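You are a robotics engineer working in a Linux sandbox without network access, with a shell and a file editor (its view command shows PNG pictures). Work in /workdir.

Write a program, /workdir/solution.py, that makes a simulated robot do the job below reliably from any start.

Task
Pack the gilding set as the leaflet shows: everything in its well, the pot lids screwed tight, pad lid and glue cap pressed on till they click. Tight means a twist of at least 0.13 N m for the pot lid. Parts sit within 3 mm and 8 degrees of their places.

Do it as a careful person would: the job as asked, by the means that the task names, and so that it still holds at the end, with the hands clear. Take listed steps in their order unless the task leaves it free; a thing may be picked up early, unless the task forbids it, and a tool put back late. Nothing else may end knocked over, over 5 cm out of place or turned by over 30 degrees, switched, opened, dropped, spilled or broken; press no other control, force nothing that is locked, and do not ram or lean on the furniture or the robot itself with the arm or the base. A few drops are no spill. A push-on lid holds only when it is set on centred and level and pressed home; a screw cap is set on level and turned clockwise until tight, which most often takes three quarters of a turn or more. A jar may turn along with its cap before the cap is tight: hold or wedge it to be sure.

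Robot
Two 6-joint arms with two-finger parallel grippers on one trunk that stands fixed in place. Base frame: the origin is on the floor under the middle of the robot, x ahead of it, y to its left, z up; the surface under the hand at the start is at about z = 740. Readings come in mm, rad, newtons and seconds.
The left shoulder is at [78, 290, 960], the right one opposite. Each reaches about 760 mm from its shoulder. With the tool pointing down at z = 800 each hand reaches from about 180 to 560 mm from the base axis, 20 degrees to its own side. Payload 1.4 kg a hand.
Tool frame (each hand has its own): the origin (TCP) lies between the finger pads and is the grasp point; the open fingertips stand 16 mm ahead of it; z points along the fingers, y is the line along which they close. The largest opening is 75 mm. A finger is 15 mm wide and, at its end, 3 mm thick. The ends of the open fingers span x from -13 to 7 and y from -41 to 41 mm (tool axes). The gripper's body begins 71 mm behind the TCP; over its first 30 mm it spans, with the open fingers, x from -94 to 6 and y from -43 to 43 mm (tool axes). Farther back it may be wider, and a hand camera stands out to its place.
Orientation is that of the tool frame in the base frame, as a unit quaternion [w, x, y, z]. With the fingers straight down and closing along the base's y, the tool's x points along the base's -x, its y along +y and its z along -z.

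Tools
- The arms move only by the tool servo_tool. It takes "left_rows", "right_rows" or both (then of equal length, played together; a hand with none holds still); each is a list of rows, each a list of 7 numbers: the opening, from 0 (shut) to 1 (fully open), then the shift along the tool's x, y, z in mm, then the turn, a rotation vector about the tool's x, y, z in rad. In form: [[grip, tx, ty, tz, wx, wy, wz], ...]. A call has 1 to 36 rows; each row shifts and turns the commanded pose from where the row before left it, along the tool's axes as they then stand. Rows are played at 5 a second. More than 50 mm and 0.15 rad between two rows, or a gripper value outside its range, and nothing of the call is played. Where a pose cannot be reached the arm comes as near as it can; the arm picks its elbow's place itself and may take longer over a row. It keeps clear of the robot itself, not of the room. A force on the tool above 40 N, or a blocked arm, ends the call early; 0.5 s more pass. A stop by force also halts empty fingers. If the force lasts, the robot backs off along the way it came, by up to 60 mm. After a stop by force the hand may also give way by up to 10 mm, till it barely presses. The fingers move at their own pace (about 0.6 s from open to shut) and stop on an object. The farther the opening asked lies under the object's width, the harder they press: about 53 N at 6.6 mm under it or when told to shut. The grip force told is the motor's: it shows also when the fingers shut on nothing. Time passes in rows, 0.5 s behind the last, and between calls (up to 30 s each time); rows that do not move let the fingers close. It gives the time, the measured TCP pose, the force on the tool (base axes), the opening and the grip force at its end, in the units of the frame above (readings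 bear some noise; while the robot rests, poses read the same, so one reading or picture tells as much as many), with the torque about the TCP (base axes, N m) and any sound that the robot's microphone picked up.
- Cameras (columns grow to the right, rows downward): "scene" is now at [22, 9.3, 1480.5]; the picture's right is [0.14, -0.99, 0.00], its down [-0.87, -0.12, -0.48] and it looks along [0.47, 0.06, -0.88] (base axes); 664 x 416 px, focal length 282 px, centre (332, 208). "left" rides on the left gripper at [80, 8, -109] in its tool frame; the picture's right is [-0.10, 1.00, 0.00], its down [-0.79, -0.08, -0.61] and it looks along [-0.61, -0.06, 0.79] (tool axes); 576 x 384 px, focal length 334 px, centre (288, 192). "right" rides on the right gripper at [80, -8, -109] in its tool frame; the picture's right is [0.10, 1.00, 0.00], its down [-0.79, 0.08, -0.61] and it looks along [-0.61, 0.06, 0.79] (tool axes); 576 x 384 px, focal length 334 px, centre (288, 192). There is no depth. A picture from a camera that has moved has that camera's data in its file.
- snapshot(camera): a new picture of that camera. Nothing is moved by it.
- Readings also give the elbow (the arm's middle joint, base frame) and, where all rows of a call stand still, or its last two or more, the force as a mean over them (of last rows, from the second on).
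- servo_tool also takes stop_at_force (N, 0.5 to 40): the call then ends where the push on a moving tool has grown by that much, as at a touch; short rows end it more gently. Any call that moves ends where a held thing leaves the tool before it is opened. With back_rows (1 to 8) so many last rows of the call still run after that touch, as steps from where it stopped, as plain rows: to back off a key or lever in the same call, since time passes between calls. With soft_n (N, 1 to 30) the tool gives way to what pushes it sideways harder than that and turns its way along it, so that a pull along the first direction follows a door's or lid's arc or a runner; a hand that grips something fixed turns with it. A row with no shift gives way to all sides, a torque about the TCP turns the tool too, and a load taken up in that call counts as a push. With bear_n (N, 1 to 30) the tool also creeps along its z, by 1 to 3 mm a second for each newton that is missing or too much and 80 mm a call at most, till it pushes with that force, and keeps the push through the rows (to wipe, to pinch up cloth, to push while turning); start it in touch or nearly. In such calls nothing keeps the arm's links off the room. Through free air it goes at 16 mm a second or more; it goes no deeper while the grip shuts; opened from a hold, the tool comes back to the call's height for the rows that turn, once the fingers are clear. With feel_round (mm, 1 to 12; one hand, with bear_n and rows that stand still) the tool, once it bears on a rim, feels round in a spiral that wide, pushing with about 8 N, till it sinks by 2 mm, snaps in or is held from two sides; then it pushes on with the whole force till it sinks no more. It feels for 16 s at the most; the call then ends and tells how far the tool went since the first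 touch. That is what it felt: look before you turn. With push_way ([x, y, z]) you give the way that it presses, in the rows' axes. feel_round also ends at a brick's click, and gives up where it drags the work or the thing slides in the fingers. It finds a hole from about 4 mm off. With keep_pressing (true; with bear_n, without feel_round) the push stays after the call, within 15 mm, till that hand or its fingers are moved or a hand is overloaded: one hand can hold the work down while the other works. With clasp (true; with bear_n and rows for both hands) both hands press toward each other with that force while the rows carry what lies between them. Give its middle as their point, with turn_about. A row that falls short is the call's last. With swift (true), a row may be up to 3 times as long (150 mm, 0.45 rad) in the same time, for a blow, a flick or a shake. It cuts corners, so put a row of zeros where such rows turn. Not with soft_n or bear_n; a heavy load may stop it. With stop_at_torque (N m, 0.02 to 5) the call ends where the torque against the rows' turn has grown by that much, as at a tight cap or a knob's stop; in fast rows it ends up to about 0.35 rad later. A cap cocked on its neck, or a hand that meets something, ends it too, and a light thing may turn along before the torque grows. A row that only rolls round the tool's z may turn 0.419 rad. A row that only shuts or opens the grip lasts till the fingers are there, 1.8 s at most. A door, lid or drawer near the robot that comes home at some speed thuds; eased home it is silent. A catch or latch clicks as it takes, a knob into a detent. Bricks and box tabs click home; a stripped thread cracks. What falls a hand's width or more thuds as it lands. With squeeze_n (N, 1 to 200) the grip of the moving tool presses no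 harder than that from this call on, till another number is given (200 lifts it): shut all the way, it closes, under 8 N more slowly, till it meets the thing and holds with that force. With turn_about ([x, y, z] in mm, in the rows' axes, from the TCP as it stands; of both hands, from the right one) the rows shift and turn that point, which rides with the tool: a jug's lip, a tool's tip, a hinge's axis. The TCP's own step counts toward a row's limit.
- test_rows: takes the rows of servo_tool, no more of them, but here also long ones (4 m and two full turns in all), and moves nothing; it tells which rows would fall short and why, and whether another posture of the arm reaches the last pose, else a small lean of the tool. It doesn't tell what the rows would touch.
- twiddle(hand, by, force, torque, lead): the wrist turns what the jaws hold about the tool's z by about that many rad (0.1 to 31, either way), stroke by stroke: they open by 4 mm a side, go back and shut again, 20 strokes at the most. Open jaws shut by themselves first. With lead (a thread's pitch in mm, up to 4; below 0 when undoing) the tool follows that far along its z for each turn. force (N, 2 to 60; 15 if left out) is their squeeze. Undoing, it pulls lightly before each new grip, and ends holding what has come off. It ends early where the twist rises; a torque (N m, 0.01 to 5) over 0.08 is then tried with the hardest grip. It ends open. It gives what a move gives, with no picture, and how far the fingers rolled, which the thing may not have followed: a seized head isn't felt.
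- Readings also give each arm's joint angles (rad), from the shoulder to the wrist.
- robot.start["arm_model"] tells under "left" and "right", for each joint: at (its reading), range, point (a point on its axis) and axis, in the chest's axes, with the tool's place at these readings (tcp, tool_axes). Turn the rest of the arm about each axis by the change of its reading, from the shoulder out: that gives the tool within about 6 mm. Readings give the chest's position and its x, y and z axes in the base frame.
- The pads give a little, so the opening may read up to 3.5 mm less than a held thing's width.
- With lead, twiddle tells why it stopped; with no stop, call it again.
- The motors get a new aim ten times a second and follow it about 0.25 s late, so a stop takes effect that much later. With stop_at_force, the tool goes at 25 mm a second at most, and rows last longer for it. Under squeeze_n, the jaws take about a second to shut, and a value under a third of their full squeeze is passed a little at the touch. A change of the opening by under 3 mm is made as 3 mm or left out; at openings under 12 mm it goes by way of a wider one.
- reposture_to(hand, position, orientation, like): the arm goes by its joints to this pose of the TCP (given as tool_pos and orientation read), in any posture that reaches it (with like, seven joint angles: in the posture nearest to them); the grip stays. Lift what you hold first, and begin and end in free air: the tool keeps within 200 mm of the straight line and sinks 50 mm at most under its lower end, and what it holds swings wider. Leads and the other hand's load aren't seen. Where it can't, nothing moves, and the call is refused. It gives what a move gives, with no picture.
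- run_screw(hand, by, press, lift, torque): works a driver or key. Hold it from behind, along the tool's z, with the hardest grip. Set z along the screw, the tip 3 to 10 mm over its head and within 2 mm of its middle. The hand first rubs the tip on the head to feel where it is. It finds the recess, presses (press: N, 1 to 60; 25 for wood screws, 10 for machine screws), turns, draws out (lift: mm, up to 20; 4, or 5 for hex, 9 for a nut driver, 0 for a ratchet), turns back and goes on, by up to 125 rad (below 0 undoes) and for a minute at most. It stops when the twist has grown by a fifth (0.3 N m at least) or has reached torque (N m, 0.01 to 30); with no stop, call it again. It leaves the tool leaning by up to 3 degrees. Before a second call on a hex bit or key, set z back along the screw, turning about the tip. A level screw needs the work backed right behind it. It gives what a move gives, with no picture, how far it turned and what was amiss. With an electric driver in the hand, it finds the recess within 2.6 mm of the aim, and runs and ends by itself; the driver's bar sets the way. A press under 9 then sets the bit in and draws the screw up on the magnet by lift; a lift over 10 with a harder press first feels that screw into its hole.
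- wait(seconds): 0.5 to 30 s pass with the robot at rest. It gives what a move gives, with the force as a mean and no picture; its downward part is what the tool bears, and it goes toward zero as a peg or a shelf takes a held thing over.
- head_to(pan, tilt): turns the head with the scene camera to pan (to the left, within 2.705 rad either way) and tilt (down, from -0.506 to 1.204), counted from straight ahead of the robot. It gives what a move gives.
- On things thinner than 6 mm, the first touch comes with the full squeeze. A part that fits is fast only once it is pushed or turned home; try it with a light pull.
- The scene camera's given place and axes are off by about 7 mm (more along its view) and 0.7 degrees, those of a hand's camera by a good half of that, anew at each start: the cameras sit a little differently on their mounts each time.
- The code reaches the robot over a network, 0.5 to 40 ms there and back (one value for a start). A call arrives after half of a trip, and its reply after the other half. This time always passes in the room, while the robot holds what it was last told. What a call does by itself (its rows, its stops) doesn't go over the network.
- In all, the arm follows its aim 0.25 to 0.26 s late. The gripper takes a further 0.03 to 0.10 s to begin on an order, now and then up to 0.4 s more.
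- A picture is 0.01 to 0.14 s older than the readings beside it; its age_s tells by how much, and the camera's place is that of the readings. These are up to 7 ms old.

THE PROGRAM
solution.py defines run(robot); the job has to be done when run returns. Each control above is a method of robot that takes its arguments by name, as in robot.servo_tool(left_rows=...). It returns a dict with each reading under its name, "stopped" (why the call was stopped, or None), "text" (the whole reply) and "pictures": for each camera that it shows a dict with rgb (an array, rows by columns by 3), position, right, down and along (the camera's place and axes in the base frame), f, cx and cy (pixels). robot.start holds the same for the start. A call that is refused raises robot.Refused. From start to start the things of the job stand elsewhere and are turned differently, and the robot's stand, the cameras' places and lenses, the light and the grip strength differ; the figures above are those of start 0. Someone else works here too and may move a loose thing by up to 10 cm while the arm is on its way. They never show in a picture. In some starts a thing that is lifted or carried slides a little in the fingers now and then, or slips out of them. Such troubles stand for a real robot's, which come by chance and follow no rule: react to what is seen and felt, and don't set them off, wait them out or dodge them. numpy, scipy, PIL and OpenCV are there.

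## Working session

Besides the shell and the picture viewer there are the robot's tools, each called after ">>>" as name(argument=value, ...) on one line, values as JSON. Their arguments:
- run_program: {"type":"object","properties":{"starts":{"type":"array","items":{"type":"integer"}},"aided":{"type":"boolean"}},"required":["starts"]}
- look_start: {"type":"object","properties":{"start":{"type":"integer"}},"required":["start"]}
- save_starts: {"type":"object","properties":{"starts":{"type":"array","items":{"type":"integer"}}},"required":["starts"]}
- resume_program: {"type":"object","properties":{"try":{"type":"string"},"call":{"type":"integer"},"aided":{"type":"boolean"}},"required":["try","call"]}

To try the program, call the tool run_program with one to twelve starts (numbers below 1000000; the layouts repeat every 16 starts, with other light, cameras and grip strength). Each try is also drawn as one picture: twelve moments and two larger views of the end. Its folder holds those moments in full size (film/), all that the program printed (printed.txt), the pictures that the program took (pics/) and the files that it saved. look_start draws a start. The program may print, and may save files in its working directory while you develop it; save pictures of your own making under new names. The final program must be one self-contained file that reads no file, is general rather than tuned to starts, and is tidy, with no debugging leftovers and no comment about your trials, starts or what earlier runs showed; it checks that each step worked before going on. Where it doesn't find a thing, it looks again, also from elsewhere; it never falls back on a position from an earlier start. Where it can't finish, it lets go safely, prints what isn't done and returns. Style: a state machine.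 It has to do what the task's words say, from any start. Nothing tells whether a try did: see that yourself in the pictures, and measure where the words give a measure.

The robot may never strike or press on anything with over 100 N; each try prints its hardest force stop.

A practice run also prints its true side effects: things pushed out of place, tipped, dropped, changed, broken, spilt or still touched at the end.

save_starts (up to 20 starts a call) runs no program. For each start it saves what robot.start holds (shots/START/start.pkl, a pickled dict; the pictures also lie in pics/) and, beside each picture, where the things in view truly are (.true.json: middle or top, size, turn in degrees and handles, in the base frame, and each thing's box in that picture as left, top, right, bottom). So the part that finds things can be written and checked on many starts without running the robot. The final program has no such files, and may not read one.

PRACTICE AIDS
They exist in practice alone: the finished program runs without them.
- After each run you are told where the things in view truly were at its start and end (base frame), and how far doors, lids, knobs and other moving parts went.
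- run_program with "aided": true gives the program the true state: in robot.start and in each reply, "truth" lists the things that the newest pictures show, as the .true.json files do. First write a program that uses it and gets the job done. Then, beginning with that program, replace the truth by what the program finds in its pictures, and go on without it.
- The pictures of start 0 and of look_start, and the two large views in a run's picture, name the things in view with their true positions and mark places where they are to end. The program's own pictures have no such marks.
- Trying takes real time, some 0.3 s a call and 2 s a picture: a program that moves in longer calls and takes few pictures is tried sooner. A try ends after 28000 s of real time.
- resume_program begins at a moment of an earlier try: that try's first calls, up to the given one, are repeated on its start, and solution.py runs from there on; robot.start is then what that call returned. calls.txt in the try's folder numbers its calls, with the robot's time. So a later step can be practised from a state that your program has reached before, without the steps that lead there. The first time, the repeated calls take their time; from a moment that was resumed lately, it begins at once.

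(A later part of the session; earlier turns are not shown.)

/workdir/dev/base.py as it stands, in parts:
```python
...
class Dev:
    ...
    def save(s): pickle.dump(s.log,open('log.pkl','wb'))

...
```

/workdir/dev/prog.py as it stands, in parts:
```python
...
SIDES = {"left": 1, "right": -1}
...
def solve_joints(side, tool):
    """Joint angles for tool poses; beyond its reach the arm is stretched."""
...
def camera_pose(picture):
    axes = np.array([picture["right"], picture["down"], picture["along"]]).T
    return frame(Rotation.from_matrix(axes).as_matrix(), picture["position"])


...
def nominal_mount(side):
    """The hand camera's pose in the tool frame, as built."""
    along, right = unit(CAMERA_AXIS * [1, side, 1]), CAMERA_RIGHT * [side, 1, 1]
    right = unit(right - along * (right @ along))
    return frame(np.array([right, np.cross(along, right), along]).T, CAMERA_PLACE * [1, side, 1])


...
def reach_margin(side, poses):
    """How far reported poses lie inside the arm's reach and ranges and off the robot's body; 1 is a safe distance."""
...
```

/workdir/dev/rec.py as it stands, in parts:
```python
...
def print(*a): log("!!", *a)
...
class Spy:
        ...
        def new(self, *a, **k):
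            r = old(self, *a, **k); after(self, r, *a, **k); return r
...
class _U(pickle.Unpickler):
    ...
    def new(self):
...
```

```bash
sed -n 1880,2358p /workdir/solution.py
```

```text
    def wiggle(self, pose, down, sideways):
        """Bears down on the part while pushing it round to all sides."""
        self.push([(pose, force) for force in [*circle(sideways, -down, 12), *circle(sideways, -down, 12)[:1], -down * UP]], pace=6)

    def height_over(self, pose):
        return place_of(self.pose, self.kind.middle)[2] - place_of(pose, self.kind.middle)[2]

    def dip(self, rim, toward, back, height):
        """The part's pose with its foot's edge `toward` some side lowest, set back from its place at a rim."""
        edge = self.edge(toward)
        return rim @ shift(*edge - back * toward + height * UP) @ from_vector([0, 0, 0, *DIP_TILT * np.cross(UP, toward)]) @ shift(*-edge)

    def edge(self, toward):
        return toward * self.kind.width / 2 if self.kind.symmetry == ROUND else np.sign(toward) * self.kind.size / 2

    def best_corner(self, rim, back, heights, whim):
        """The side toward which the part and the hand have the most room to lean, best one not yet tried."""
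        points = np.vstack([hand_points(self.arm.opening), apply(self.held, self.kind.body.corners[self.kind.body.corners[:, 2] > 20])])

        def rating(toward):
            poses = self.tool_for(np.array([self.dip(rim, toward, *place) for place in ((back, 30), (back, -4), (0, -4))]))
            room = sum(min(clearance(widened(heights, margin), poses, points).min(), 2) for margin in (0, 4))
            fancy = whim * self.bench.random.random() - 4 * sum(side @ toward > 0.5 for side in self.tried_sides)
            return room + 4 * min(self.arm.margin(poses).min(), 2) - poses[1, 2, 2] + fancy

        sides = circle(1, corners=8)
        return max(sides if self.kind.symmetry == ROUND else sides[1::2], key=rating)

    def slide_home(self, goal, depth, back, heights, whim):
        """Dips a corner of the part below a rim, slides it to the wall, rights the part and lowers it by `depth`.

        The corner starts `back` inside a well, or, if that is negative, outside a neck.  Gives the height that is left.
        """
        rim = raised(goal, depth)
        toward = self.best_corner(rim, back, heights, whim)
        self.tried_sides.append(toward)
        edge, along = self.edge(toward), np.sign(back) * rim[:3, :3] @ toward
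        self.line_up(self.dip(rim, toward, back, 0), (10, 2.5) if back > 0 else (12, 4))
        for sink in (4, 6.5, 9):
            self.push([(self.dip(rim, toward, back, -sink), -0.7 * UP)], edge)
            if place_of(self.pose, edge)[2] < rim[2, 3] - 1.8:
                break
        self.push([(self.dip(rim, toward, 0, -4), 1.2 * along + aside * np.cross(UP, along) - 0.7 * UP)
                   for aside in (0, 0.6, -0.6, 0)], edge)
        self.push([(goal, 0.8 * along - UP)], edge, pace=3)
        self.push([(goal, -3 * UP)])
        for sideways in (1.2, 2.2):
            if self.height_over(goal) > 1.5:
                self.wiggle(goal, 2.0, sideways)
        return self.height_over(goal)

    def set_on(self, goal, rim, sideways):
        """Sets a round lid level on a neck that stands `rim` higher than its goal.  Gives the height that is left."""
        self.line_up(goal, (rim + 9, rim + 2.5))
        self.push([(raised(goal, rim - 3), -0.3 * UP)])
        for force in sideways:
            self.wiggle(raised(goal, SET_ON), 0.7, force)
            if self.height_over(goal) < SET_ON:
                break
        self.push([(raised(goal, SET_ON / 2), -2.5 * UP)])
        return self.height_over(goal)

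    def press(self):
        """Presses the part straight down, harder and harder, till it clicks; then eases back."""
        start, force = self.pose, 2.0
        try:
            while not self.arm.clicked and force < 32 and norm(gap(start, self.pose)[:2]) < 5 + 0.2 * force:
                force += 3
                self.push([(self.pose, -force * UP)], pace=8, rest=2, squeeze_n=max(25, 1.7 * force))
        finally:
            self.push([(raised(start, -2), -UP)], pace=8)

    def withdraw(self, goal, height, attempt):
        """Lifts the part off after a miss, and takes another guess at its distance from the camera."""
        self.push([(raised(goal, height), np.zeros(3))], pace=8)
        self.watch(2.5)
        self.held = shift(*SECOND_GUESSES[attempt] * unit(self.arm.mount[:3, 3] - self.held[:3, 3])) @ self.held

    def let_go(self, heights):
        """Eases off, opens as far as there is room, and lifts the hand clear."""
        arm = self.arm
        self.push([(self.pose, -0.4 * UP)], self.kind.middle, pace=8)
        self.part.pose = self.pose
        openings = self.width + np.arange(REACH_IN, LET_GO - 1, -2)
        room = [min(clearance(widened(heights, 2), arm.pose, hand_points(opening)), 0) for opening in openings]
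        arm.set_grip(openings[np.argmax(room)])
        arm.rise(self.bench.heights(), 50)

    def set_down(self, target):
        heights = self.bench.heights(but=[self.part])
        self.arm.rise(heights, 5, self.load)
        self.carry(target, heights, 20)
        self.line_up(target, (4,))
        self.push([(target, -1.5 * UP)], self.kind.middle)
        self.let_go(heights)

    def put_back(self):
        """After a mishap: sets the part down where it was taken or, if that has failed, right under the hand."""
        self.mishaps += 1
        heights = self.bench.heights(but=[self.part])
        drop = clearance(heights, self.arm.pose, self.arm.outer_points(self.load))
        if self.mishaps < 3 and (drop > 5 or self.bench.room.ground(self.pose[:3, 3]) == TRAY_TOP):
            if self.mishaps > 1:
                self.arm.straighten()
            return self.set_down(self.origin)
        with contextlib.suppress(Mishap):
            self.arm.move(raised(self.arm.pose, -max(drop, 0)), pace=8)
        self.let_go(heights)


def stroke(bench, arm, poses, centre, squeeze, wary):
    """Grips a lid from just above, turns it till it resists, and opens; tells the steps turned and the twist at the end."""
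    opening = arm.grip
    bench.look(arm)
    arm.settle(raised(poses[0], 14), 2.5)
    arm.move(poses[0], pace=8)
    arm.settle(poses[0], 1.3)
    arm.note_lag()
    arm.set_grip(0, squeeze)
    if abs(arm.opening - KINDS["lid"].width + 1.5) > 3:
        raise Mishap("the lid is not between the fingers")
    steps, twists, width = 0, [0.0], arm.opening
    while steps < len(poses) - 1:
        piece = poses[steps + 1:steps + (2 if wary or twists[-1] > SNUG else 4)]
        arm.push([(pose, wrench(-2 * UP)) for pose in piece], place_of(inv(poses[0]), centre), pace=12)
        twists.append(arm.torque[2])
        if twists[-1] > FIRM or min(twists[-3:]) > TIGHT or arm.opening < width - 1:
            break
        steps += len(piece)
    arm.push([(arm.pose, NO_PUSH)])
    arm.set_grip(opening)
    return steps, max(twists[-2:])


# ----------------------------------------------------------------------------------------------------- the job

WELL_DEPTH = 12.0
PAD_NECK = 4.4
MOST_CARRIES, MOST_MISHAPS = 16, 40


class State(enum.Enum):
    """The states of the job; each is run by the method of the same name, which returns the next one."""
    FIND_ROOM = enum.auto()
    CALIBRATE = enum.auto()
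    SURVEY = enum.auto()
    CHOOSE = enum.auto()
    SEARCH = enum.auto()
    CHECK_BASE = enum.auto()
    INSPECT = enum.auto()
    PICK = enum.auto()
    SET_DOWN = enum.auto()
    INSERT = enum.auto()
    COVER = enum.auto()
    SCREW = enum.auto()
    PRESS = enum.auto()
    CHECK = enum.auto()
    RECOVER = enum.auto()
    REVIEW = enum.auto()
    FINISH = enum.auto()
    DONE = enum.auto()


@dataclass(eq=False)
class Step:
    """A part goes into a well, or onto the part of its base step.  The height is its underside's over the tray."""
    name: str
    well: str
    height: float = -WELL_DEPTH
    turn: float = 0.0
    base: object = None
    part: Part = None
    carries: int = 0
    failures: int = 0
    turned: float = 0.0
    touched_base: bool = False
    fastened: bool = False
    riding: bool = False
    done: bool = False

    def __str__(self):
        return f"{self.name} onto the {self.base.name}" if self.base else f"{self.name} into its well"


def leaflet_steps(colours):
    pots = [Step(f"{colour} pot", f"pot {index}") for index, colour in enumerate(colours)]
    pad, dropper = Step("pad", "pad", -5.0), Step("dropper", "dropper")
    return [*pots,
            *(Step("lid", pot.well, pot.height + 20.5, base=pot) for pot in pots),
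            pad, *(Step("sponge", f"sponge {index}", turn=np.pi / 2) for index in range(2)),
            Step("pad lid", "pad", pad.height + 9.6, base=pad),
            Step("star", "star"), Step("heart", "heart"),
            Step("brush", "brush"), dropper,
            Step("cap", "dropper", dropper.height + 42.0, base=dropper)]


class Job:
    """The state machine."""

    def __init__(self, robot):
        self.robot = robot
        self.bench = Bench(robot)
        self.steps = []
        self.step = None
        self.transfer = None
        self.hold = None
        self.mishaps = 0

    def run(self, state=State.FIND_ROOM):
        while state is not State.DONE:
            try:
                state = getattr(self, state.name.lower())()
            except Exception as trouble:  # whatever went wrong, the hand has to be made safe
                print(f"{state.name}: {trouble}")
                self.mishaps += 1
                state = State.DONE if state is State.FINISH or self.mishaps > MOST_MISHAPS + 5 else State.RECOVER
        for step in self.steps:
            if not step.done:
                print(f"Not done: {step}")

    def goal(self, step):
        return self.bench.room.tray @ shift(*WELLS[step.well][0], step.height) @ spin(2, step.turn)

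    def work_heights(self):
        """The height map without the step's part, and with its base only up to where the part sits."""
        step = self.step
        heights = self.bench.heights(but=[step.part, step.base and step.base.part])
        if step.base:
            pile(heights, step.base.part.corners, self.goal(step)[2, 3])
        return heights

    def failed(self, why):
        print(f"{self.step}: {why}")
        self.step.failures += 1
        return State.CHOOSE

    def find_room(self):
        for pan, tilt in ((0.1, 1.0), (-0.15, 0.9), (0.35, 0.9), (0.0, 1.15)):
            if self.bench.find_room(pan, tilt):
                break
        if self.bench.room is None:
            print("Not done: the tray was not found")
            return State.FINISH
        return State.CALIBRATE

    def calibrate(self):
        views = []
        for arm in self.bench.arms:
            views += self.bench.calibrate(arm)
            if len(arm.errors.samples) < 5:
                raise Mishap(f"the {arm.hand} camera does not find the tray")
        self.steps = leaflet_steps(self.bench.label_colours(views))
        return State.SURVEY

    def survey(self):
        self.bench.find_missing(False)
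        return State.CHOOSE

    def choose(self):
        steps = [step for step in self.steps if not step.done and step.carries < MOST_CARRIES and (not step.base or step.base.done)]
        if not steps:
            return State.REVIEW
        step = self.step = steps[0]
        if step.touched_base:
            return State.CHECK_BASE
        if step.riding:
            step.riding, step.part.pose = False, self.goal(step)
            self.bench.parts.append(step.part)
        if step.part not in self.bench.parts:
            free = [part for part in self.bench.parts if part.kind.name == step.name and all(other.part is not part for other in self.steps)]
            if not free:
                return State.SEARCH
            step.part = min(free, key=lambda part: norm(part.middle - self.goal(step)[:3, 3]))
        return State.INSPECT

    def search(self):
        """Looks for a lost part: round where it was, then all over the table."""
        step, count = self.step, len(self.bench.parts)
        step.carries += 2
        if step.part:
            self.bench.find_near(step.part.middle)
        if len(self.bench.parts) == count:
            self.bench.find_missing(True)
        step.part = None
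        return State.CHOOSE

    def check_base(self):
        """After a failure with a lid or cap: if the part under it has left its well, that is put back first."""
        step, base, bench = self.step, self.step.base, self.bench
        step.touched_base = False
        on_it = step.part in bench.parts and norm(gap(self.goal(step), step.part.pose)[:3]) < 25
        if step.fastened:
            base.part.pose = step.part.pose @ inv(self.goal(step)) @ self.goal(base)
        verdict = bench.confirm(bench.go_and_see(base.part, 0.8), base.part, self.goal(base))
        base.done = verdict or (verdict is None and on_it)
        if base.done:
            base.part.pose = self.goal(base)
        elif on_it:
            step.riding = True
            bench.parts.remove(step.part)
        return State.CHOOSE

    def inspect(self):
        """Looks closely at the step's part and plans its next carry."""
        step, bench = self.step, self.bench
        step.carries += 1
        if not bench.locate(step.part):
            bench.parts.remove(step.part)
            return State.SEARCH
        offset = gap(self.goal(step), step.part.pose)
        astray = max(norm(offset[:2]) / 4, abs(offset[2]) / 6, lean(step.part.pose) / 0.12)
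        if (step.fastened or step.name == "lid") and astray < (2.5 if step.turned > np.pi / 2 else 1):
            return State.CHECK if step.fastened else State.SCREW
        step.part.pose = squared_up(step.part)
        heights, whim = self.work_heights(), min(0.7 * step.failures, 2)
        plans = (Planner(bench, heights, step.part, whim, attempt > 0).plan(self.goal(step)) for attempt in range(30))
        self.transfer = next(filter(None, plans), None)
        return State.PICK if self.transfer else self.failed("no way to grip it")

    def pick(self):
        bench, part, arm, grasp, width = self.bench, self.step.part, self.transfer.arm, self.transfer.grasp, self.transfer.width
        bench.approach(arm, arm.hover(part.pose @ grasp, bench.heights(), least=40), self.transfer.opening)
        if not bench.keep_in_sight(arm, part, 5):
            return self.failed("it is not where it was")
        above = raised(part.pose @ grasp, max(part.corners[:, 2].max() + 4 - place_of(part.pose @ grasp, (0, 0, 16))[2], 8))
        arm.move(above)
        arm.settle(above, 2.5)
        arm.move(part.pose @ grasp, pace=10)
        if not bench.keep_in_sight(arm, part, 3) and not self.step.failures:
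            arm.rise(bench.heights(), 50)
            return self.failed("it is not between the fingers")
        arm.settle(part.pose @ grasp, 1.2)
        soft = part.kind.name == "sponge"
        arm.set_grip(0, 10 if soft else 25)
        if not (0.3 * width if soft else width - 4.5) < arm.opening < width + 2:
            raise Mishap(f"the fingers read {arm.opening} mm on the {part.kind.name}")
        self.hold, arm.clicked = Hold(bench, arm, part, width), False
        self.step.turned, self.step.fastened = 0.0, False
        arm.rise(bench.heights(but=[part]), 15, self.hold.load)
        self.hold.watch(2.5)
        if not self.transfer.final:
            return State.SET_DOWN
        return {"lid": State.COVER, "pad lid": State.PRESS, "cap": State.PRESS}.get(self.step.name, State.INSERT)

    def let_go(self):
        self.hold.let_go(self.work_heights())
        self.hold = None

    def set_down(self):
        self.hold.set_down(self.transfer.target)
        self.hold = None
        return State.CHOOSE

    def insert(self):
        hold, goal, heights = self.hold, self.transfer.target, self.work_heights()
        depth = TRAY_TOP - goal[2, 3]
        hold.carry(goal, heights, 36)
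        for attempt in ATTEMPTS:
            if hold.slide_home(goal, depth, 3 + 0.3 * attempt, heights, 3 * self.step.failures) < depth / 2 + 0.5 * attempt:
                self.let_go()
                return State.CHECK
            hold.withdraw(goal, 22, attempt)
        raise Mishap(f"the {self.step.name} does not go in")

    def bring_over_base(self):
        """Carries a lid or cap over its base, and tells how much higher than its goal that stands."""
        rim = self.step.base.part.corners[:, 2].max() - self.transfer.target[2, 3]
        self.hold.carry(self.transfer.target, self.bench.heights(but=[self.hold.part]), rim + 18)
        self.step.touched_base = True
        return rim

    def cover(self):
        """Sets a pot's lid on, ready to be turned."""
        hold, goal, rim = self.hold, self.transfer.target, self.bring_over_base()
        for attempt in ATTEMPTS:
            if hold.set_on(goal, rim, (0.5, 1.0, 1.5, 2.2)) < SET_ON + 0.6 * attempt:
                self.let_go()
                return State.SCREW
            hold.withdraw(goal, rim + 10, attempt)
        raise Mishap("the lid does not go on")

    def screw(self):
        """Turns the lid clockwise, stroke by stroke, till it resists and does so again from the start of a new grip."""
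        bench, step, goal = self.bench, self.step, self.goal(self.step)
        plan = plan_strokes(bench.arms, self.work_heights(), goal, bench.random, min(step.failures, 3))
        if plan is None:
            return self.failed("no room to turn it")
        arm, poses = plan
        bench.use(arm).grip = KINDS["lid"].width + 12
        arm.travel(arm.hover(poses[0], bench.heights(), least=30), bench.heights())
        bench.look(arm)
        arm.move(raised(poses[0], 14))
        step.touched_base, step.part.pose = True, raised(goal, 1.5)
        wary, resisted, tight = step.failures > 0, False, False
        for _ in range(4 + 70 // len(poses)):
            steps, twist = stroke(bench, arm, poses, goal[:3, 3], min(35 + 5 * step.failures, 45), wary)
            step.turned += steps * STROKE_STEP
            stopped = steps < len(poses) - 1
            wary, resisted, tight = stopped or twist > SNUG, twist > TIGHT, resisted and stopped and steps < 4 and twist > TIGHT
            if tight:
                break
            reached = np.argmin(norm(gap(poses, arm.pose)[:, 3:], axis=1))
            arm.push([(raised(pose, 16), NO_PUSH) for pose in [arm.pose, *poses[reached::-3], poses[0]]], pace=17)
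            arm.pushing = False
        arm.rise(bench.heights(), 50)
        if not tight:
            step.turned = 0.0
            return self.failed("it does not get tight")
        step.fastened = step.turned > np.pi or step.failures > 2
        return State.CHECK if step.fastened else self.failed("it jams too early")

    def press(self):
        """Sets the pad's lid or the cap on, and presses it till it clicks."""
        hold, step, goal, heights, rim = self.hold, self.step, self.transfer.target, self.work_heights(), self.bring_over_base()
        for attempt in ATTEMPTS:
            if step.name == "cap":
                left = hold.set_on(goal, rim, (0.5, 0.8))
            else:
                left = hold.slide_home(goal, PAD_NECK, -3.2 - 0.5 * attempt, heights, 3 * step.failures)
            if left < rim / 2 + 2 and clearance(heights, hold.tool_for(goal), hand_points(hold.arm.opening)) > -1:
                hold.press()
            if hold.arm.clicked:
                step.fastened = True
                self.let_go()
                return State.CHECK
            hold.withdraw(goal, rim + 10, attempt)
        raise Mishap(f"the {step.name} does not click")

    def verify(self, view):
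        """Whether the step is done: its part must be seen in place; one that has been fastened, not elsewhere."""
        step = self.step
        verdict = self.bench.confirm(view, step.part, self.goal(step))
        step.done = step.fastened if verdict is None else verdict
        return step.done

    def check(self):
        if self.verify(self.bench.look(self.bench.unparked[0])):
            return State.CHOOSE
        return self.failed("it does not sit in its place")

    def recover(self):
        """Puts down what is still held, opens the fingers and lifts the hand clear."""
        hold, step = self.hold, self.step
        if step:
            step.failures += 1
        for arm in self.bench.unparked:
            arm.push([(arm.pose, NO_PUSH)], rest=4)
            if hold and step.base and arm.clicked:
                step.fastened, hold.part.pose = True, hold.pose
            elif hold and arm.opening > 4 and arm.grip == 0:
                hold.put_back()
            elif hold and arm.grip == 0:
                hold.part.pose = upright(*hold.pose[:2, 3], self.bench.room.ground(hold.pose[:3, 3]))
            self.hold = None
            arm.set_grip(max(arm.grip, arm.opening + REACH_IN))
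            with contextlib.suppress(Mishap):
                arm.rise(self.bench.heights(), 30)
            arm.straighten()
        return State.FINISH if self.mishaps >= MOST_MISHAPS else State.CHOOSE if self.steps else State.FIND_ROOM

    def review(self):
        """Looks over the tray once more, and takes up again each step whose part has left its place."""
        bench, views = self.bench, []
        covered = [step.base for step in self.steps if step.done]
        for step in (step for step in self.steps if step.done and step not in covered):
            self.step, near = step, [view for view in views if view.shows(step.part.middle, 290)]
            if not any(bench.sits_at(view, Part(step.part.kind, step.part.pose), self.goal(step)) for view in near):
                views.append(bench.go_and_see(step.part, 0.6))
                if not self.verify(views[-1]):
                    return self.failed("it has left its place")
        return State.FINISH

    def finish(self):
        self.bench.use(None)
        return State.DONE


def run(robot):
    Job(robot).run()
```

```bash
cd /workdir/dev; cat > t203.py <<'E'
from PIL import Image
d='/workdir/runs/036_start203/pics/'
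ims=[Image.open(d+n+'_scene.png') for n in ('005','007','009','011')]
W,H=ims[0].size
o=Image.new('RGB',(2*W,2*H))
for i,im in enumerate(ims): o.paste(im,((i%2)*W,(i//2)*H))
o.save('/workdir/v/a.png')
E
./py t203.py; cat py; cat build.py
```

```text
#!/bin/sh
cd /workdir/dev; PYTHONPATH=/workdir/dev:$PYTHONPATH exec python "$@"
import glob,sys
src=''.join(open(f).read() for f in sorted(glob.glob('/workdir/src/p*.py')))
open('/workdir/dev/prog.py','w').write(src)
if len(sys.argv)>1:
    extra='' if sys.argv[1]=='final' else open('/workdir/dev/rec.py').read()+''.join(open(f).read() for f in sys.argv[1:] if f!='dev')
    open('/workdir/solution.py','w').write(src+extra)
```

View /workdir/v/a.png

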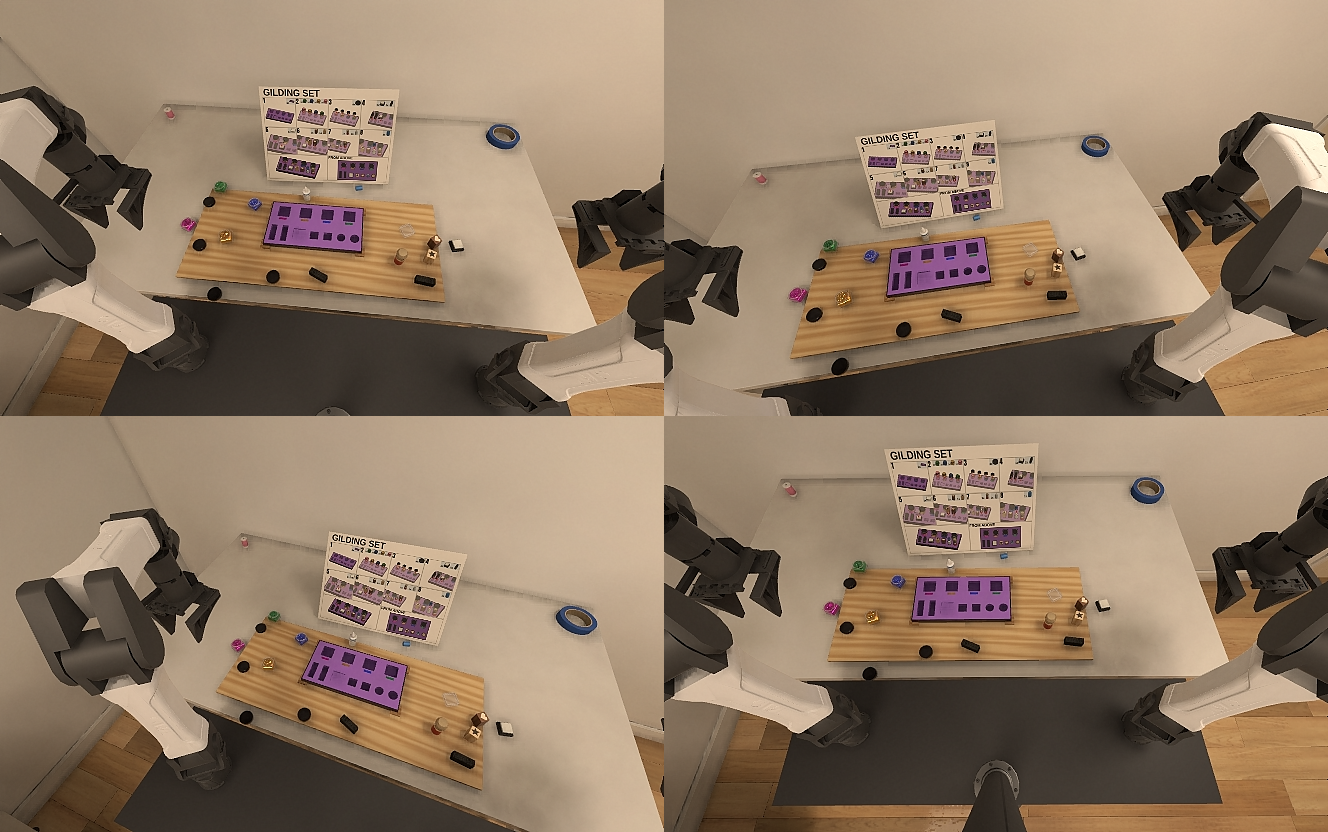

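```bash
cd /workdir/dev; ls /workdir/shots | tr '\n' ' '; cat data.py | head -60; cat > t203.py <<'E'
import json,numpy as np
from PIL import Image
import prog as P
def load(p):
    j=json.load(open(p+'.json')); j['rgb']=np.array(Image.open(p+'.png').convert('RGB')); return j
d='/workdir/runs/036_start203/pics/'
print(json.load(open(d+'005_scene.json')))
im=np.array(Image.open(d+'005_scene.png').convert('RGB')).astype(float)
t=np.median(im[205:212,280:350].reshape(-1,3),0); print('tray',t, np.log(t+6)-np.log(t[1]+6))
E
./py t203.py
```

```text
0 1 10 11 12 13 14 15 2 3 4 5 6 7 8 9 import pickle,cv2,numpy as np,json,glob
import prog
from prog import *
np.set_printoptions(precision=2,suppress=True,linewidth=200)
def load(run):
    R=[]; f=open(f'/workdir/runs/{run}/rec.pkl','rb')
    while True:
        try: R.append(pickle.load(f))
        except Exception: break
    return R
class Run:
    def __init__(s,run):
        s.run=run; s.R=load(run); s.pics={r['n']:r for r in s.R if r['kind']=='pic'}; s.views={r['n']:r for r in s.R if r['kind']=='view'}
        import os
        s.placed={r['n']:r['pose'] for r in s.R if r['kind']=='placed'}; s.fits=[r for r in s.R if r['kind']=='fit']
        fs=sorted((f for f in glob.glob(f'/workdir/runs/{run}/pics/*.png') if not os.path.basename(f).startswith('000_')),key=lambda f:int(os.path.basename(f).split('_')[0])); s.files=dict(zip(sorted(s.pics),fs[len(fs)-len(s.pics):]))
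        if os.path.isdir(f'/workdir/runs/{run}/p'): s.files={n:f'/workdir/runs/{run}/p/{n}.png' for n in s.pics}
        rm=[r for r in s.R if r['kind']=='room']
        if rm: s.rm=rm[0]; s.room=Room(s.rm['tray'],s.rm['leaflet'])
    def picture(s,n):
        r=s.pics[n]; return dict(r['meta'],rgb=cv2.imread(s.files[n])[...,::-1].copy())
    def view(s,n):
        p=s.picture(n)
        if s.pics[n]['cam']=='scene': v=View(p,s.rm['scene_error']@camera_pose(p),s.rm['scene_balance'])
        else:
            r=s.views[n]; v=View(p,s.placed.get(n,r['pose']),r['balance'],gripper_cover(p,SIDES[r['hand']],r['mount'],r['opening']))
        v.n=n; return v
    def survey(s): return [n for r in s.R if r['kind']=='survey' for n in r['n']]
    def truth(s):
        T={}
        for tr in [s.rm.get('start_truth') or []]+[r['truth'] or [] for r in s.pics.values()]:
            for t in tr: T[t['name'],tuple(t['centre'])]=t
        c=[t for t in T.values() if 'insert' in t['name']]
        if c: c=np.array(c[0]['centre'][:2])
        else: c=np.round((s.room.tray[:2,3]-[32,0])/50)*50+[32,0]
        W=s.room.tray@inv(upright(*c,768,-np.pi/2))
        return [dict(t,world=place_of(W,t['centre']),wyaw=np.radians(t['yaw'])+heading(W)) for t in T.values() if 'gilding' not in t['name']]

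import io,types
def checkpoint(run,n,name):
    class U(pickle.Unpickler):
        def persistent_load(s,i):
            if i=='robot': return types.SimpleNamespace(Refused=KeyError)
            return getattr(prog,i[1]) if i[0]=='class' else KINDS[i[1]] if i[1] != "sponge" or i[2:] in ((17,), (17, 51)) else sponge_kind(i[3] if len(i) > 3 else 51, i[2])
    return U(open(f'/workdir/runs/{run}/ck/{n}_{name}.pkl','rb')).load()
{'position': [27.7, 7.4, 1485.9], 'right': [0.1005, -0.9949, 0.0], 'down': [-0.8367, -0.0845, -0.5411], 'along': [0.5384, 0.0544, -0.841], 'f': 272.5, 'cx': 332.0, 'cy': 208.0, 'age_s': 0.034}
tray [144.  88. 141.] [0.46734051 0.         0.4471378 ]
```

```bash
cd /workdir/runs/036_start212; head -120 calls.txt | tr '\n' ';' | cut -c1-3000; ls pics | head -80 | tr '\n' ' '; cat printed.txt | head -5
```

```text
1 2.8 s servo_tool;2 7.5 s servo_tool;3 8.7 s head_to;4 8.7 s snapshot;5 13.0 s servo_tool;6 14.3 s servo_tool;7 14.3 s snapshot;8 15.4 s servo_tool;9 15.4 s snapshot;10 16.5 s servo_tool;11 16.5 s snapshot;12 17.9 s servo_tool;13 18.0 s snapshot;14 23.1 s servo_tool;15 23.1 s snapshot;16 31.1 s servo_tool;17 33.2 s servo_tool;18 33.2 s snapshot;19 35.8 s servo_tool;20 35.8 s snapshot;21 43.8 s servo_tool;22 44.7 s servo_tool;23 44.7 s snapshot;24 52.6 s servo_tool;25 54.5 s servo_tool;26 54.5 s snapshot;27 62.4 s servo_tool;28 65.7 s servo_tool;29 65.7 s snapshot;30 73.5 s servo_tool;31 75.5 s servo_tool;32 75.5 s snapshot;33 83.3 s servo_tool;34 83.3 s snapshot;35 88.7 s servo_tool;36 93.9 s servo_tool;37 95.2 s servo_tool;38 95.2 s snapshot;39 96.3 s servo_tool;40 96.3 s snapshot;41 97.4 s servo_tool;42 97.4 s snapshot;43 98.8 s servo_tool;44 98.8 s snapshot;45 104.6 s servo_tool;46 104.6 s snapshot;47 112.6 s servo_tool;48 115.3 s servo_tool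;49 115.3 s snapshot;50 123.3 s servo_tool;51 125.8 s servo_tool;52 125.8 s snapshot;53 133.8 s servo_tool;54 135.9 s servo_tool;55 135.9 s snapshot;56 143.4 s servo_tool;57 143.4 s snapshot;58 149.8 s servo_tool;59 149.8 s snapshot;60 156.9 s servo_tool;61 156.9 s snapshot;62 163.5 s servo_tool;63 163.5 s snapshot;64 165.2 s servo_tool;65 168.0 s servo_tool;66 168.0 s snapshot;67 176.3 s servo_tool;68 176.3 s snapshot;69 180.7 s servo_tool;70 180.7 s snapshot;71 184.4 s servo_tool;72 184.4 s snapshot;73 188.5 s servo_tool;74 188.5 s snapshot;75 194.3 s servo_tool;76 194.3 s snapshot;77 197.3 s servo_tool;78 197.3 s snapshot;79 200.9 s servo_tool;80 202.4 s servo_tool;81 206.1 s servo_tool;82 206.1 s snapshot;83 211.1 s servo_tool;84 211.1 s snapshot;85 215.4 s servo_tool;86 215.4 s snapshot;87 223.1 s servo_tool;88 223.1 s snapshot;89 231.9 s servo_tool;90 231.9 s snapshot;91 235.8 s servo_tool;92 235.8 s snapshot;93 240.5 s servo_tool;94 240.5 s snapshot;95 247.5 s servo_tool;96 247.5 s snapshot;97 254.4 s servo_tool;98 254.4 s snapshot;99 262.2 s servo_tool;100 262.2 s snapshot;101 265.5 s servo_tool;102 266.2 s reposture_to;103 267.8 s servo_tool;104 270.3 s servo_tool;105 271.2 s servo_tool;106 273.2 s servo_tool;107 273.9 s reposture_to;108 277.3 s servo_tool;109 277.3 s snapshot;110 285.4 s servo_tool;111 285.4 s snapshot;112 292.9 s servo_tool;113 292.9 s snapshot;114 294.1 s servo_tool;115 295.3 s servo_tool;116 295.3 s snapshot;117 296.3 s servo_tool;118 298.4 s servo_tool;119 299.6 s servo_tool;120 299.6 s snapshot;
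000_left.json 000_left.png 000_right.json 000_right.png 000_scene.json 000_scene.png 005_scene.json 005_scene.png 009_left.json 009_left.png 011_left.json 011_left.png 013_left.json 013_left.png 015_left.json 015_left.png 018_left.json 018_left.png 022_left.json 022_left.png 024_left.json 024_left.png 028_left.json 028_left.png 032_left.json 032_left.png 036_left.json 036_left.png 040_left.json 040_left.png 043_left.json 043_left.png 049_right.json 049_right.png 051_right.json 051_right.png 053_right.json 053_right.png 055_right.json 055_right.png 058_right.json 058_right.png 062_right.json 062_right.png 066_right.json 066_right.png 070_right.json 070_right.png 073_right.json 073_right.png 075_right.json 075_right.png 078_right.json 078_right.png 080_right.json 080_right.png 084_right.json 084_right.png 087_right.json 087_right.png 089_right.json 089_right.png 091_right.json 091_right.png 094_right.json 094_right.png 096_right.json 096_right.png 098_right.json 098_right.png 1006_right.json 1006_right.png 1008_right.json 1008_right.png 1010_right.json 1010_right.png 1012_right.json 1012_right.png 1015_right.json 1015_right.png SURVEY: the hand did not arrive
INSPECT: stopped in row 14 (left hand): the arm was blocked (arm near the robot's body); the commanded pose is now the measured one
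INSPECT: the hand did not arrive
INSPECT: the hand did not arrive
INSPECT: the hand did not arrive
```

```bash
cd /workdir/runs/036_start212; cat calls.txt | sed -n 97,330p | awk '{printf "%s:%s:%s ", $1,$2,substr($4,1,4)}' | fold -w 4000; echo; cd /workdir/dev; cat > t212.py <<'E'
import json,glob,numpy as np,os
from prog import *
np.set_printoptions(precision=2,suppress=True,linewidth=200)
d='/workdir/runs/036_start212/pics/'
fs=sorted(glob.glob(d+'*.json'),key=lambda f:int(os.path.basename(f).split('_')[0]))
for f in fs[30:110]:
    j=json.load(open(f)); h=os.path.basename(f).split('_')[1][:-5]
    if h=='scene': continue
    tool=camera_pose(j)@inv(nominal_mount(SIDES[h]))
    print(os.path.basename(f),tool[:3,3].round(),solve_joints(SIDES[h],tool),'margin %.1f'%reach_margin(SIDES[h],tool))
E
./py t212.py
```

```text
97:254.4:serv 98:254.4:snap 99:262.2:serv 100:262.2:snap 101:265.5:serv 102:266.2:repo 103:267.8:serv 104:270.3:serv 105:271.2:serv 106:273.2:serv 107:273.9:repo 108:277.3:serv 109:277.3:snap 110:285.4:serv 111:285.4:snap 112:292.9:serv 113:292.9:snap 114:294.1:serv 115:295.3:serv 116:295.3:snap 117:296.3:serv 118:298.4:serv 119:299.6:serv 120:299.6:snap 121:303.3:serv 122:303.4:snap 123:304.5:serv 124:304.6:snap 125:305.6:serv 126:305.6:snap 127:306.7:serv 128:307.6:serv 129:308.5:serv 130:309.4:serv 131:310.8:serv 132:313.1:serv 133:315.0:serv 134:316.3:serv 135:317.3:serv 136:318.4:serv 137:320.1:serv 138:320.1:snap 139:323.6:serv 140:323.6:snap 141:331.9:serv 142:331.9:snap 143:333.2:serv 144:334.3:serv 145:334.3:snap 146:335.3:serv 147:336.2:serv 148:337.1:serv 149:339.2:serv 150:340.4:serv 151:340.4:snap 152:347.9:serv 153:347.9:snap 154:349.1:serv 155:349.1:snap 156:350.1:serv 157:350.1:snap 158:351.1:serv 159:352.0:serv 160:353.3:serv 161:356.1:serv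 162:358.0:serv 163:359.1:serv 164:360.0:serv 165:361.1:serv 166:362.9:serv 167:362.9:snap 168:366.9:serv 169:366.9:snap 170:373.1:serv 171:373.1:snap 172:375.4:serv 173:375.4:snap 174:376.7:serv 175:377.9:serv 176:377.9:snap 177:378.9:serv 178:379.8:serv 179:382.1:serv 180:383.3:serv 181:383.3:snap 182:388.9:serv 183:388.9:snap 184:390.4:serv 185:390.4:snap 186:391.4:serv 187:391.4:snap 188:392.4:serv 189:393.3:serv 190:394.3:serv 191:395.2:serv 192:396.5:serv 193:399.2:serv 194:401.2:serv 195:402.3:serv 196:403.4:serv 197:404.5:serv 198:406.3:serv 199:406.3:snap 200:409.8:serv 201:411.3:serv 202:412.2:serv 203:413.6:serv 204:414.3:repo 205:416.2:serv 206:416.9:repo 207:418.5:serv 208:421.0:serv 209:421.9:serv 210:423.9:serv 211:424.6:repo 212:426.9:serv 213:427.6:repo 214:429.2:serv 215:431.7:serv 216:432.6:serv 217:434.6:serv 218:435.3:repo 219:437.6:serv 220:438.3:repo 221:439.9:serv 222:442.4:serv 223:443.3:serv 224:445.1:serv 225:445.8:repo 226:448.1:serv 227:448.8:repo 228:450.4:serv 229:452.9:serv 230:453.9:serv 231:455.8:serv 232:456.5:repo 233:458.8:serv 234:459.6:repo 235:461.1:serv 236:463.6:serv 237:464.6:serv 238:466.5:serv 239:467.2:repo 240:469.5:serv 241:470.3:repo 242:471.8:serv 243:474.4:serv 244:475.3:serv 245:477.2:serv 246:477.9:repo 247:480.3:serv 248:481.0:repo 249:482.6:serv 250:485.1:serv 251:486.0:serv 252:487.9:serv 253:488.7:repo 254:491.0:serv 255:491.7:repo 256:493.3:serv 257:495.8:serv 258:496.7:serv 259:498.9:serv 260:499.6:repo 261:501.9:serv 262:502.7:repo 263:504.2:serv 264:506.8:serv 265:507.7:serv 266:509.6:serv 267:510.4:repo 268:512.7:serv 269:513.4:repo 270:515.0:serv 271:517.5:serv 272:518.4:serv 273:520.4:serv 274:521.1:repo 275:523.4:serv 276:524.2:repo 277:525.7:serv 278:528.3:serv 279:529.2:serv 280:531.1:serv 281:531.9:repo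 282:534.1:serv 283:534.9:repo 284:536.5:serv 285:539.0:serv 286:539.9:serv 287:541.8:serv 288:542.6:repo 289:544.9:serv 290:545.6:repo 291:547.2:serv 292:549.7:serv 293:550.6:serv 294:552.5:serv 295:553.3:repo 296:555.6:serv 297:556.3:repo 298:557.9:serv 299:560.4:serv 300:561.3:serv 301:563.2:serv 302:564.0:repo 303:566.3:serv 304:567.0:repo 305:568.6:serv 306:571.1:serv 307:572.0:serv 308:574.0:serv 309:574.7:repo 310:577.6:serv 311:577.6:snap 312:581.1:serv 313:581.1:snap 314:582.3:serv 315:583.5:serv 316:583.5:snap 317:584.5:serv 318:585.4:serv 319:586.3:serv 320:588.4:serv 321:589.6:serv 322:589.6:snap 323:592.9:serv 324:592.9:snap 325:594.1:serv 326:594.1:snap 327:595.2:serv 328:595.2:snap 329:596.2:serv 330:597.1:serv 
089_right.json [ 239. -110.  893.] [0.91 0.05 2.12 0.85 1.83 0.46] margin 5.5
091_right.json [450. -87. 897.] [0.56 0.89 0.88 1.35 1.87 0.5 ] margin 2.1
094_right.json [ 353. -378.  911.] [-0.03  0.12  2.01  0.96  1.72 -1.4 ] margin 8.2
096_right.json [320.  19. 939.] [0.75 0.56 1.28 1.35 1.5  1.72] margin 2.6
098_right.json [ 389. -211.  898.] [0.32 0.42 1.64 1.05 1.79 0.44] margin 6.9
103_left.json [365. 230. 890.] [0.1  0.28 1.87 1.06 1.6  1.48] margin 6.8
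105_left.json [350. 217. 878.] [0.27 0.31 1.87 0.96 1.72 0.7 ] margin 8.2
108_left.json [426. 417. 916.] [-0.31  0.33  1.69  0.95  1.81  1.3 ] margin 8.4
110_left.json [370. 321. 914.] [ 0.08  0.15  1.94  0.95  1.61 -1.13] margin 8.3
113_left.json [396. 392. 955.] [-0.42  0.31  1.58  1.22  1.5   1.23] margin 4.4
115_left.json [237. 141. 869.] [ 0.58 -0.03  2.3   0.84  1.61  1.37] margin 7.4
117_left.json [453. 209. 864.] [0.25 0.79 1.2  1.23 1.78 0.67] margin 4.4
120_left.json [269. 265. 815.] [ 0.2   0.02  2.5   0.65  1.35 -1.59] margin 5.1
122_left.json [264. 251. 816.] [0.15 0.01 2.51 0.51 1.63 0.7 ] margin 4.2
125_left.json [313. 143. 819.] [ 0.58  0.29  2.15  0.74  1.35 -1.74] margin 4.5
135_left.json [243. 349. 823.] [-0.23 -0.1   2.57  0.73  1.35 -1.77] margin 3.5
137_left.json [245. 336. 823.] [-0.29 -0.1   2.57  0.56  1.64  0.78] margin 3.7
140_left.json [243. 342. 820.] [-0.04 -0.07  2.58  0.66  1.52 -1.46] margin 3.6
143_left.json [243. 341. 779.] [-0.02  0.09  2.65  0.43  1.53 -1.48] margin 3.7
147_left.json [239. 342. 794.] [-0.01  0.01  2.65  0.51  1.55 -1.47] margin 3.1
149_left.json [471. 204. 820.] [ 0.31  0.76  1.42  0.97  1.52 -1.23] margin 8.1
151_left.json [469. 199. 810.] [ 0.34  0.91  1.21  1.16  1.57 -1.2 ] margin 5.3
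153_left.json [470. 200. 803.] [ 0.34  0.93  1.2   1.15  1.58 -1.2 ] margin 5.4
166_left.json [466. 207. 829.] [ 0.31  0.74  1.42  1.01  1.52 -1.22] margin 7.5
168_left.json [356. 407. 822.] [-0.33  0.34  2.06  0.81  1.36 -1.86] margin 2.8
171_left.json [358. 402. 825.] [-0.46  0.4   2.    0.75  1.56  1.13] margin 11.2
174_left.json [359. 402. 781.] [-0.47  0.51  2.05  0.6   1.55  1.14] margin 13.1
180_left.json [359. 402. 798.] [-0.48  0.48  2.01  0.67  1.53  1.12] margin 12.3
182_left.json [472. 136. 823.] [ 0.45  0.87  1.21  1.07  1.52 -1.08] margin 6.6
184_left.json [468. 133. 803.] [ 0.51  0.86  1.32  0.93  1.66 -1.04] margin 8.5
187_left.json [469. 133. 801.] [ 0.5   0.85  1.34  0.91  1.65 -1.04] margin 8.7
197_left.json [472. 135. 831.] [ 0.44  0.88  1.15  1.14  1.51 -1.1 ] margin 5.6
199_left.json [418. 459. 824.] [-0.4   0.59  1.67  0.91  1.36 -1.67] margin 5.6
202_left.json [416. 442. 826.] [-0.42  0.57  1.71  0.72  1.59  0.39] margin 11.6
204_left.json [420. 449. 825.] [-0.42  0.6   1.66  0.73  1.55  0.18] margin 11.5
207_left.json [421. 450. 781.] [-0.42  0.69  1.7   0.61  1.55  0.18] margin 13.3
212_left.json [418. 450. 792.] [-0.42  0.69  1.66  0.68  1.56  0.17] margin 12.2
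214_left.json [473.  70. 823.] [ 0.51  0.91  1.11  1.03  1.36 -1.  ] margin 5.5
216_left.json [468.  67. 806.] [ 0.57  0.9   1.22  0.92  1.51 -0.97] margin 7.0
218_left.json [469.  66. 806.] [ 0.58  0.9   1.22  0.91  1.52 -0.97] margin 7.0
231_left.json [470.  70. 830.] [ 0.52  0.91  1.08  1.08  1.37 -1.  ] margin 5.0
350_left.json [270. 262. 815.] [ 0.2   0.01  2.5   0.69  1.35 -1.86] margin 2.8
352_left.json [265. 256. 808.] [ 0.35  0.13  2.43  0.6   1.53 -0.93] margin 7.0
355_left.json [267. 255. 767.] [ 0.35  0.28  2.48  0.39  1.53 -0.93] margin 7.3
361_left.json [266. 256. 782.] [ 0.34  0.22  2.46  0.47  1.52 -0.93] margin 7.1
363_left.json [470. 201. 822.] [ 0.32  0.75  1.42  0.97  1.52 -1.21] margin 8.0
365_left.json [471. 201. 814.] [ 0.32  0.78  1.41  0.97  1.53 -1.22] margin 8.1
367_left.json [470. 201. 807.] [ 0.32  0.78  1.43  0.94  1.53 -1.22] margin 8.5
378_left.json [474. 203. 830.] [0.12 0.77 1.38 1.01 1.52 1.2 ] margin 7.5
380_left.json [476. 203. 813.] [0.11 0.8  1.39 0.97 1.52 1.2 ] margin 8.1
392_left.json [473. 204. 808.] [0.11 0.81 1.39 0.98 1.53 1.2 ] margin 8.0
405_left.json [472. 204. 810.] [0.11 0.8  1.4  0.97 1.53 1.2 ] margin 8.1
418_left.json [473. 206. 807.] [0.11 0.81 1.4  0.96 1.52 1.2 ] margin 8.2
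428_left.json [473. 203. 842.] [0.13 0.81 1.25 1.11 1.52 0.92] margin 6.0
430_left.json [281. 408. 815.] [-0.43  0.13  2.37  0.68  1.36 -1.71] margin 5.1
432_left.json [280. 395. 816.] [-0.46  0.12  2.39  0.48  1.58  0.35] margin 3.6
434_left.json [284. 400. 812.] [-0.57  0.26  2.26  0.64  1.53  0.77] margin 8.0
439_left.json [286. 400. 772.] [-0.57  0.38  2.31  0.47  1.53  0.78] margin 9.0
443_left.json [283. 397. 782.] [-0.56  0.34  2.31  0.51  1.53  0.78] margin 8.6
445_left.json [472. 135. 822.] [ 0.45  0.87  1.21  1.07  1.52 -1.08] margin 6.6
447_left.json [469. 134. 814.] [ 0.46  0.87  1.24  1.04  1.53 -1.08] margin 7.1
449_left.json [468. 135. 805.] [ 0.46  0.89  1.24  1.03  1.53 -1.07] margin 7.2
459_left.json [472. 135. 827.] [0.27 0.86 1.22 1.09 1.52 1.17] margin 6.4
461_left.json [478. 134. 818.] [0.27 0.88 1.23 1.04 1.52 1.18] margin 7.0
474_left.json [471. 134. 807.] [0.27 0.89 1.25 1.03 1.52 1.18] margin 7.2
487_left.json [472. 134. 809.] [0.27 0.89 1.24 1.04 1.52 1.18] margin 7.0
502_left.json [473. 135. 809.] [0.27 0.89 1.23 1.04 1.52 1.18] margin 7.0
511_left.json [473. 136. 809.] [0.27 0.9  1.22 1.06 1.52 1.18] margin 6.8
522_left.json [476. 135. 839.] [0.28 0.93 1.04 1.21 1.52 0.92] margin 4.4
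525_left.json [652. 424. 791.] [-0.28  1.09  1.05  0.39  1.1  -0.8 ] margin 4.6
527_left.json [680. 410. 800.] [-0.22  1.11  1.01  0.26  1.38 -0.13] margin 4.0
531_left.json [679. 405. 758.] [-0.21  1.17  1.06  0.15  1.39 -0.12] margin 4.7
536_left.json [679. 406. 854.] [-0.21  1.05  0.89  0.46  1.39 -0.12] margin 2.3
538_left.json [474.  75. 822.] [ 0.31  0.73  1.58  0.54  0.79 -1.1 ] margin 10.7
540_left.json [472.  72. 820.] [ 0.31  0.73  1.59  0.53  0.79 -1.11] margin 10.7
542_left.json [472.  71. 815.] [ 0.32  0.73  1.61  0.49  0.79 -1.11] margin 10.7
552_left.json [473.  67. 831.] [0.46 0.91 1.09 1.12 1.69 1.37] margin 5.1
554_left.json [474.  64. 815.] [0.47 0.94 1.1  1.08 1.69 1.37] margin 5.3
568_left.json [471.  64. 807.] [0.47 0.95 1.11 1.07 1.69 1.37] margin 5.4
593_left.json [473.  64. 810.] [0.47 0.95 1.1  1.08 1.69 1.37] margin 5.2
```

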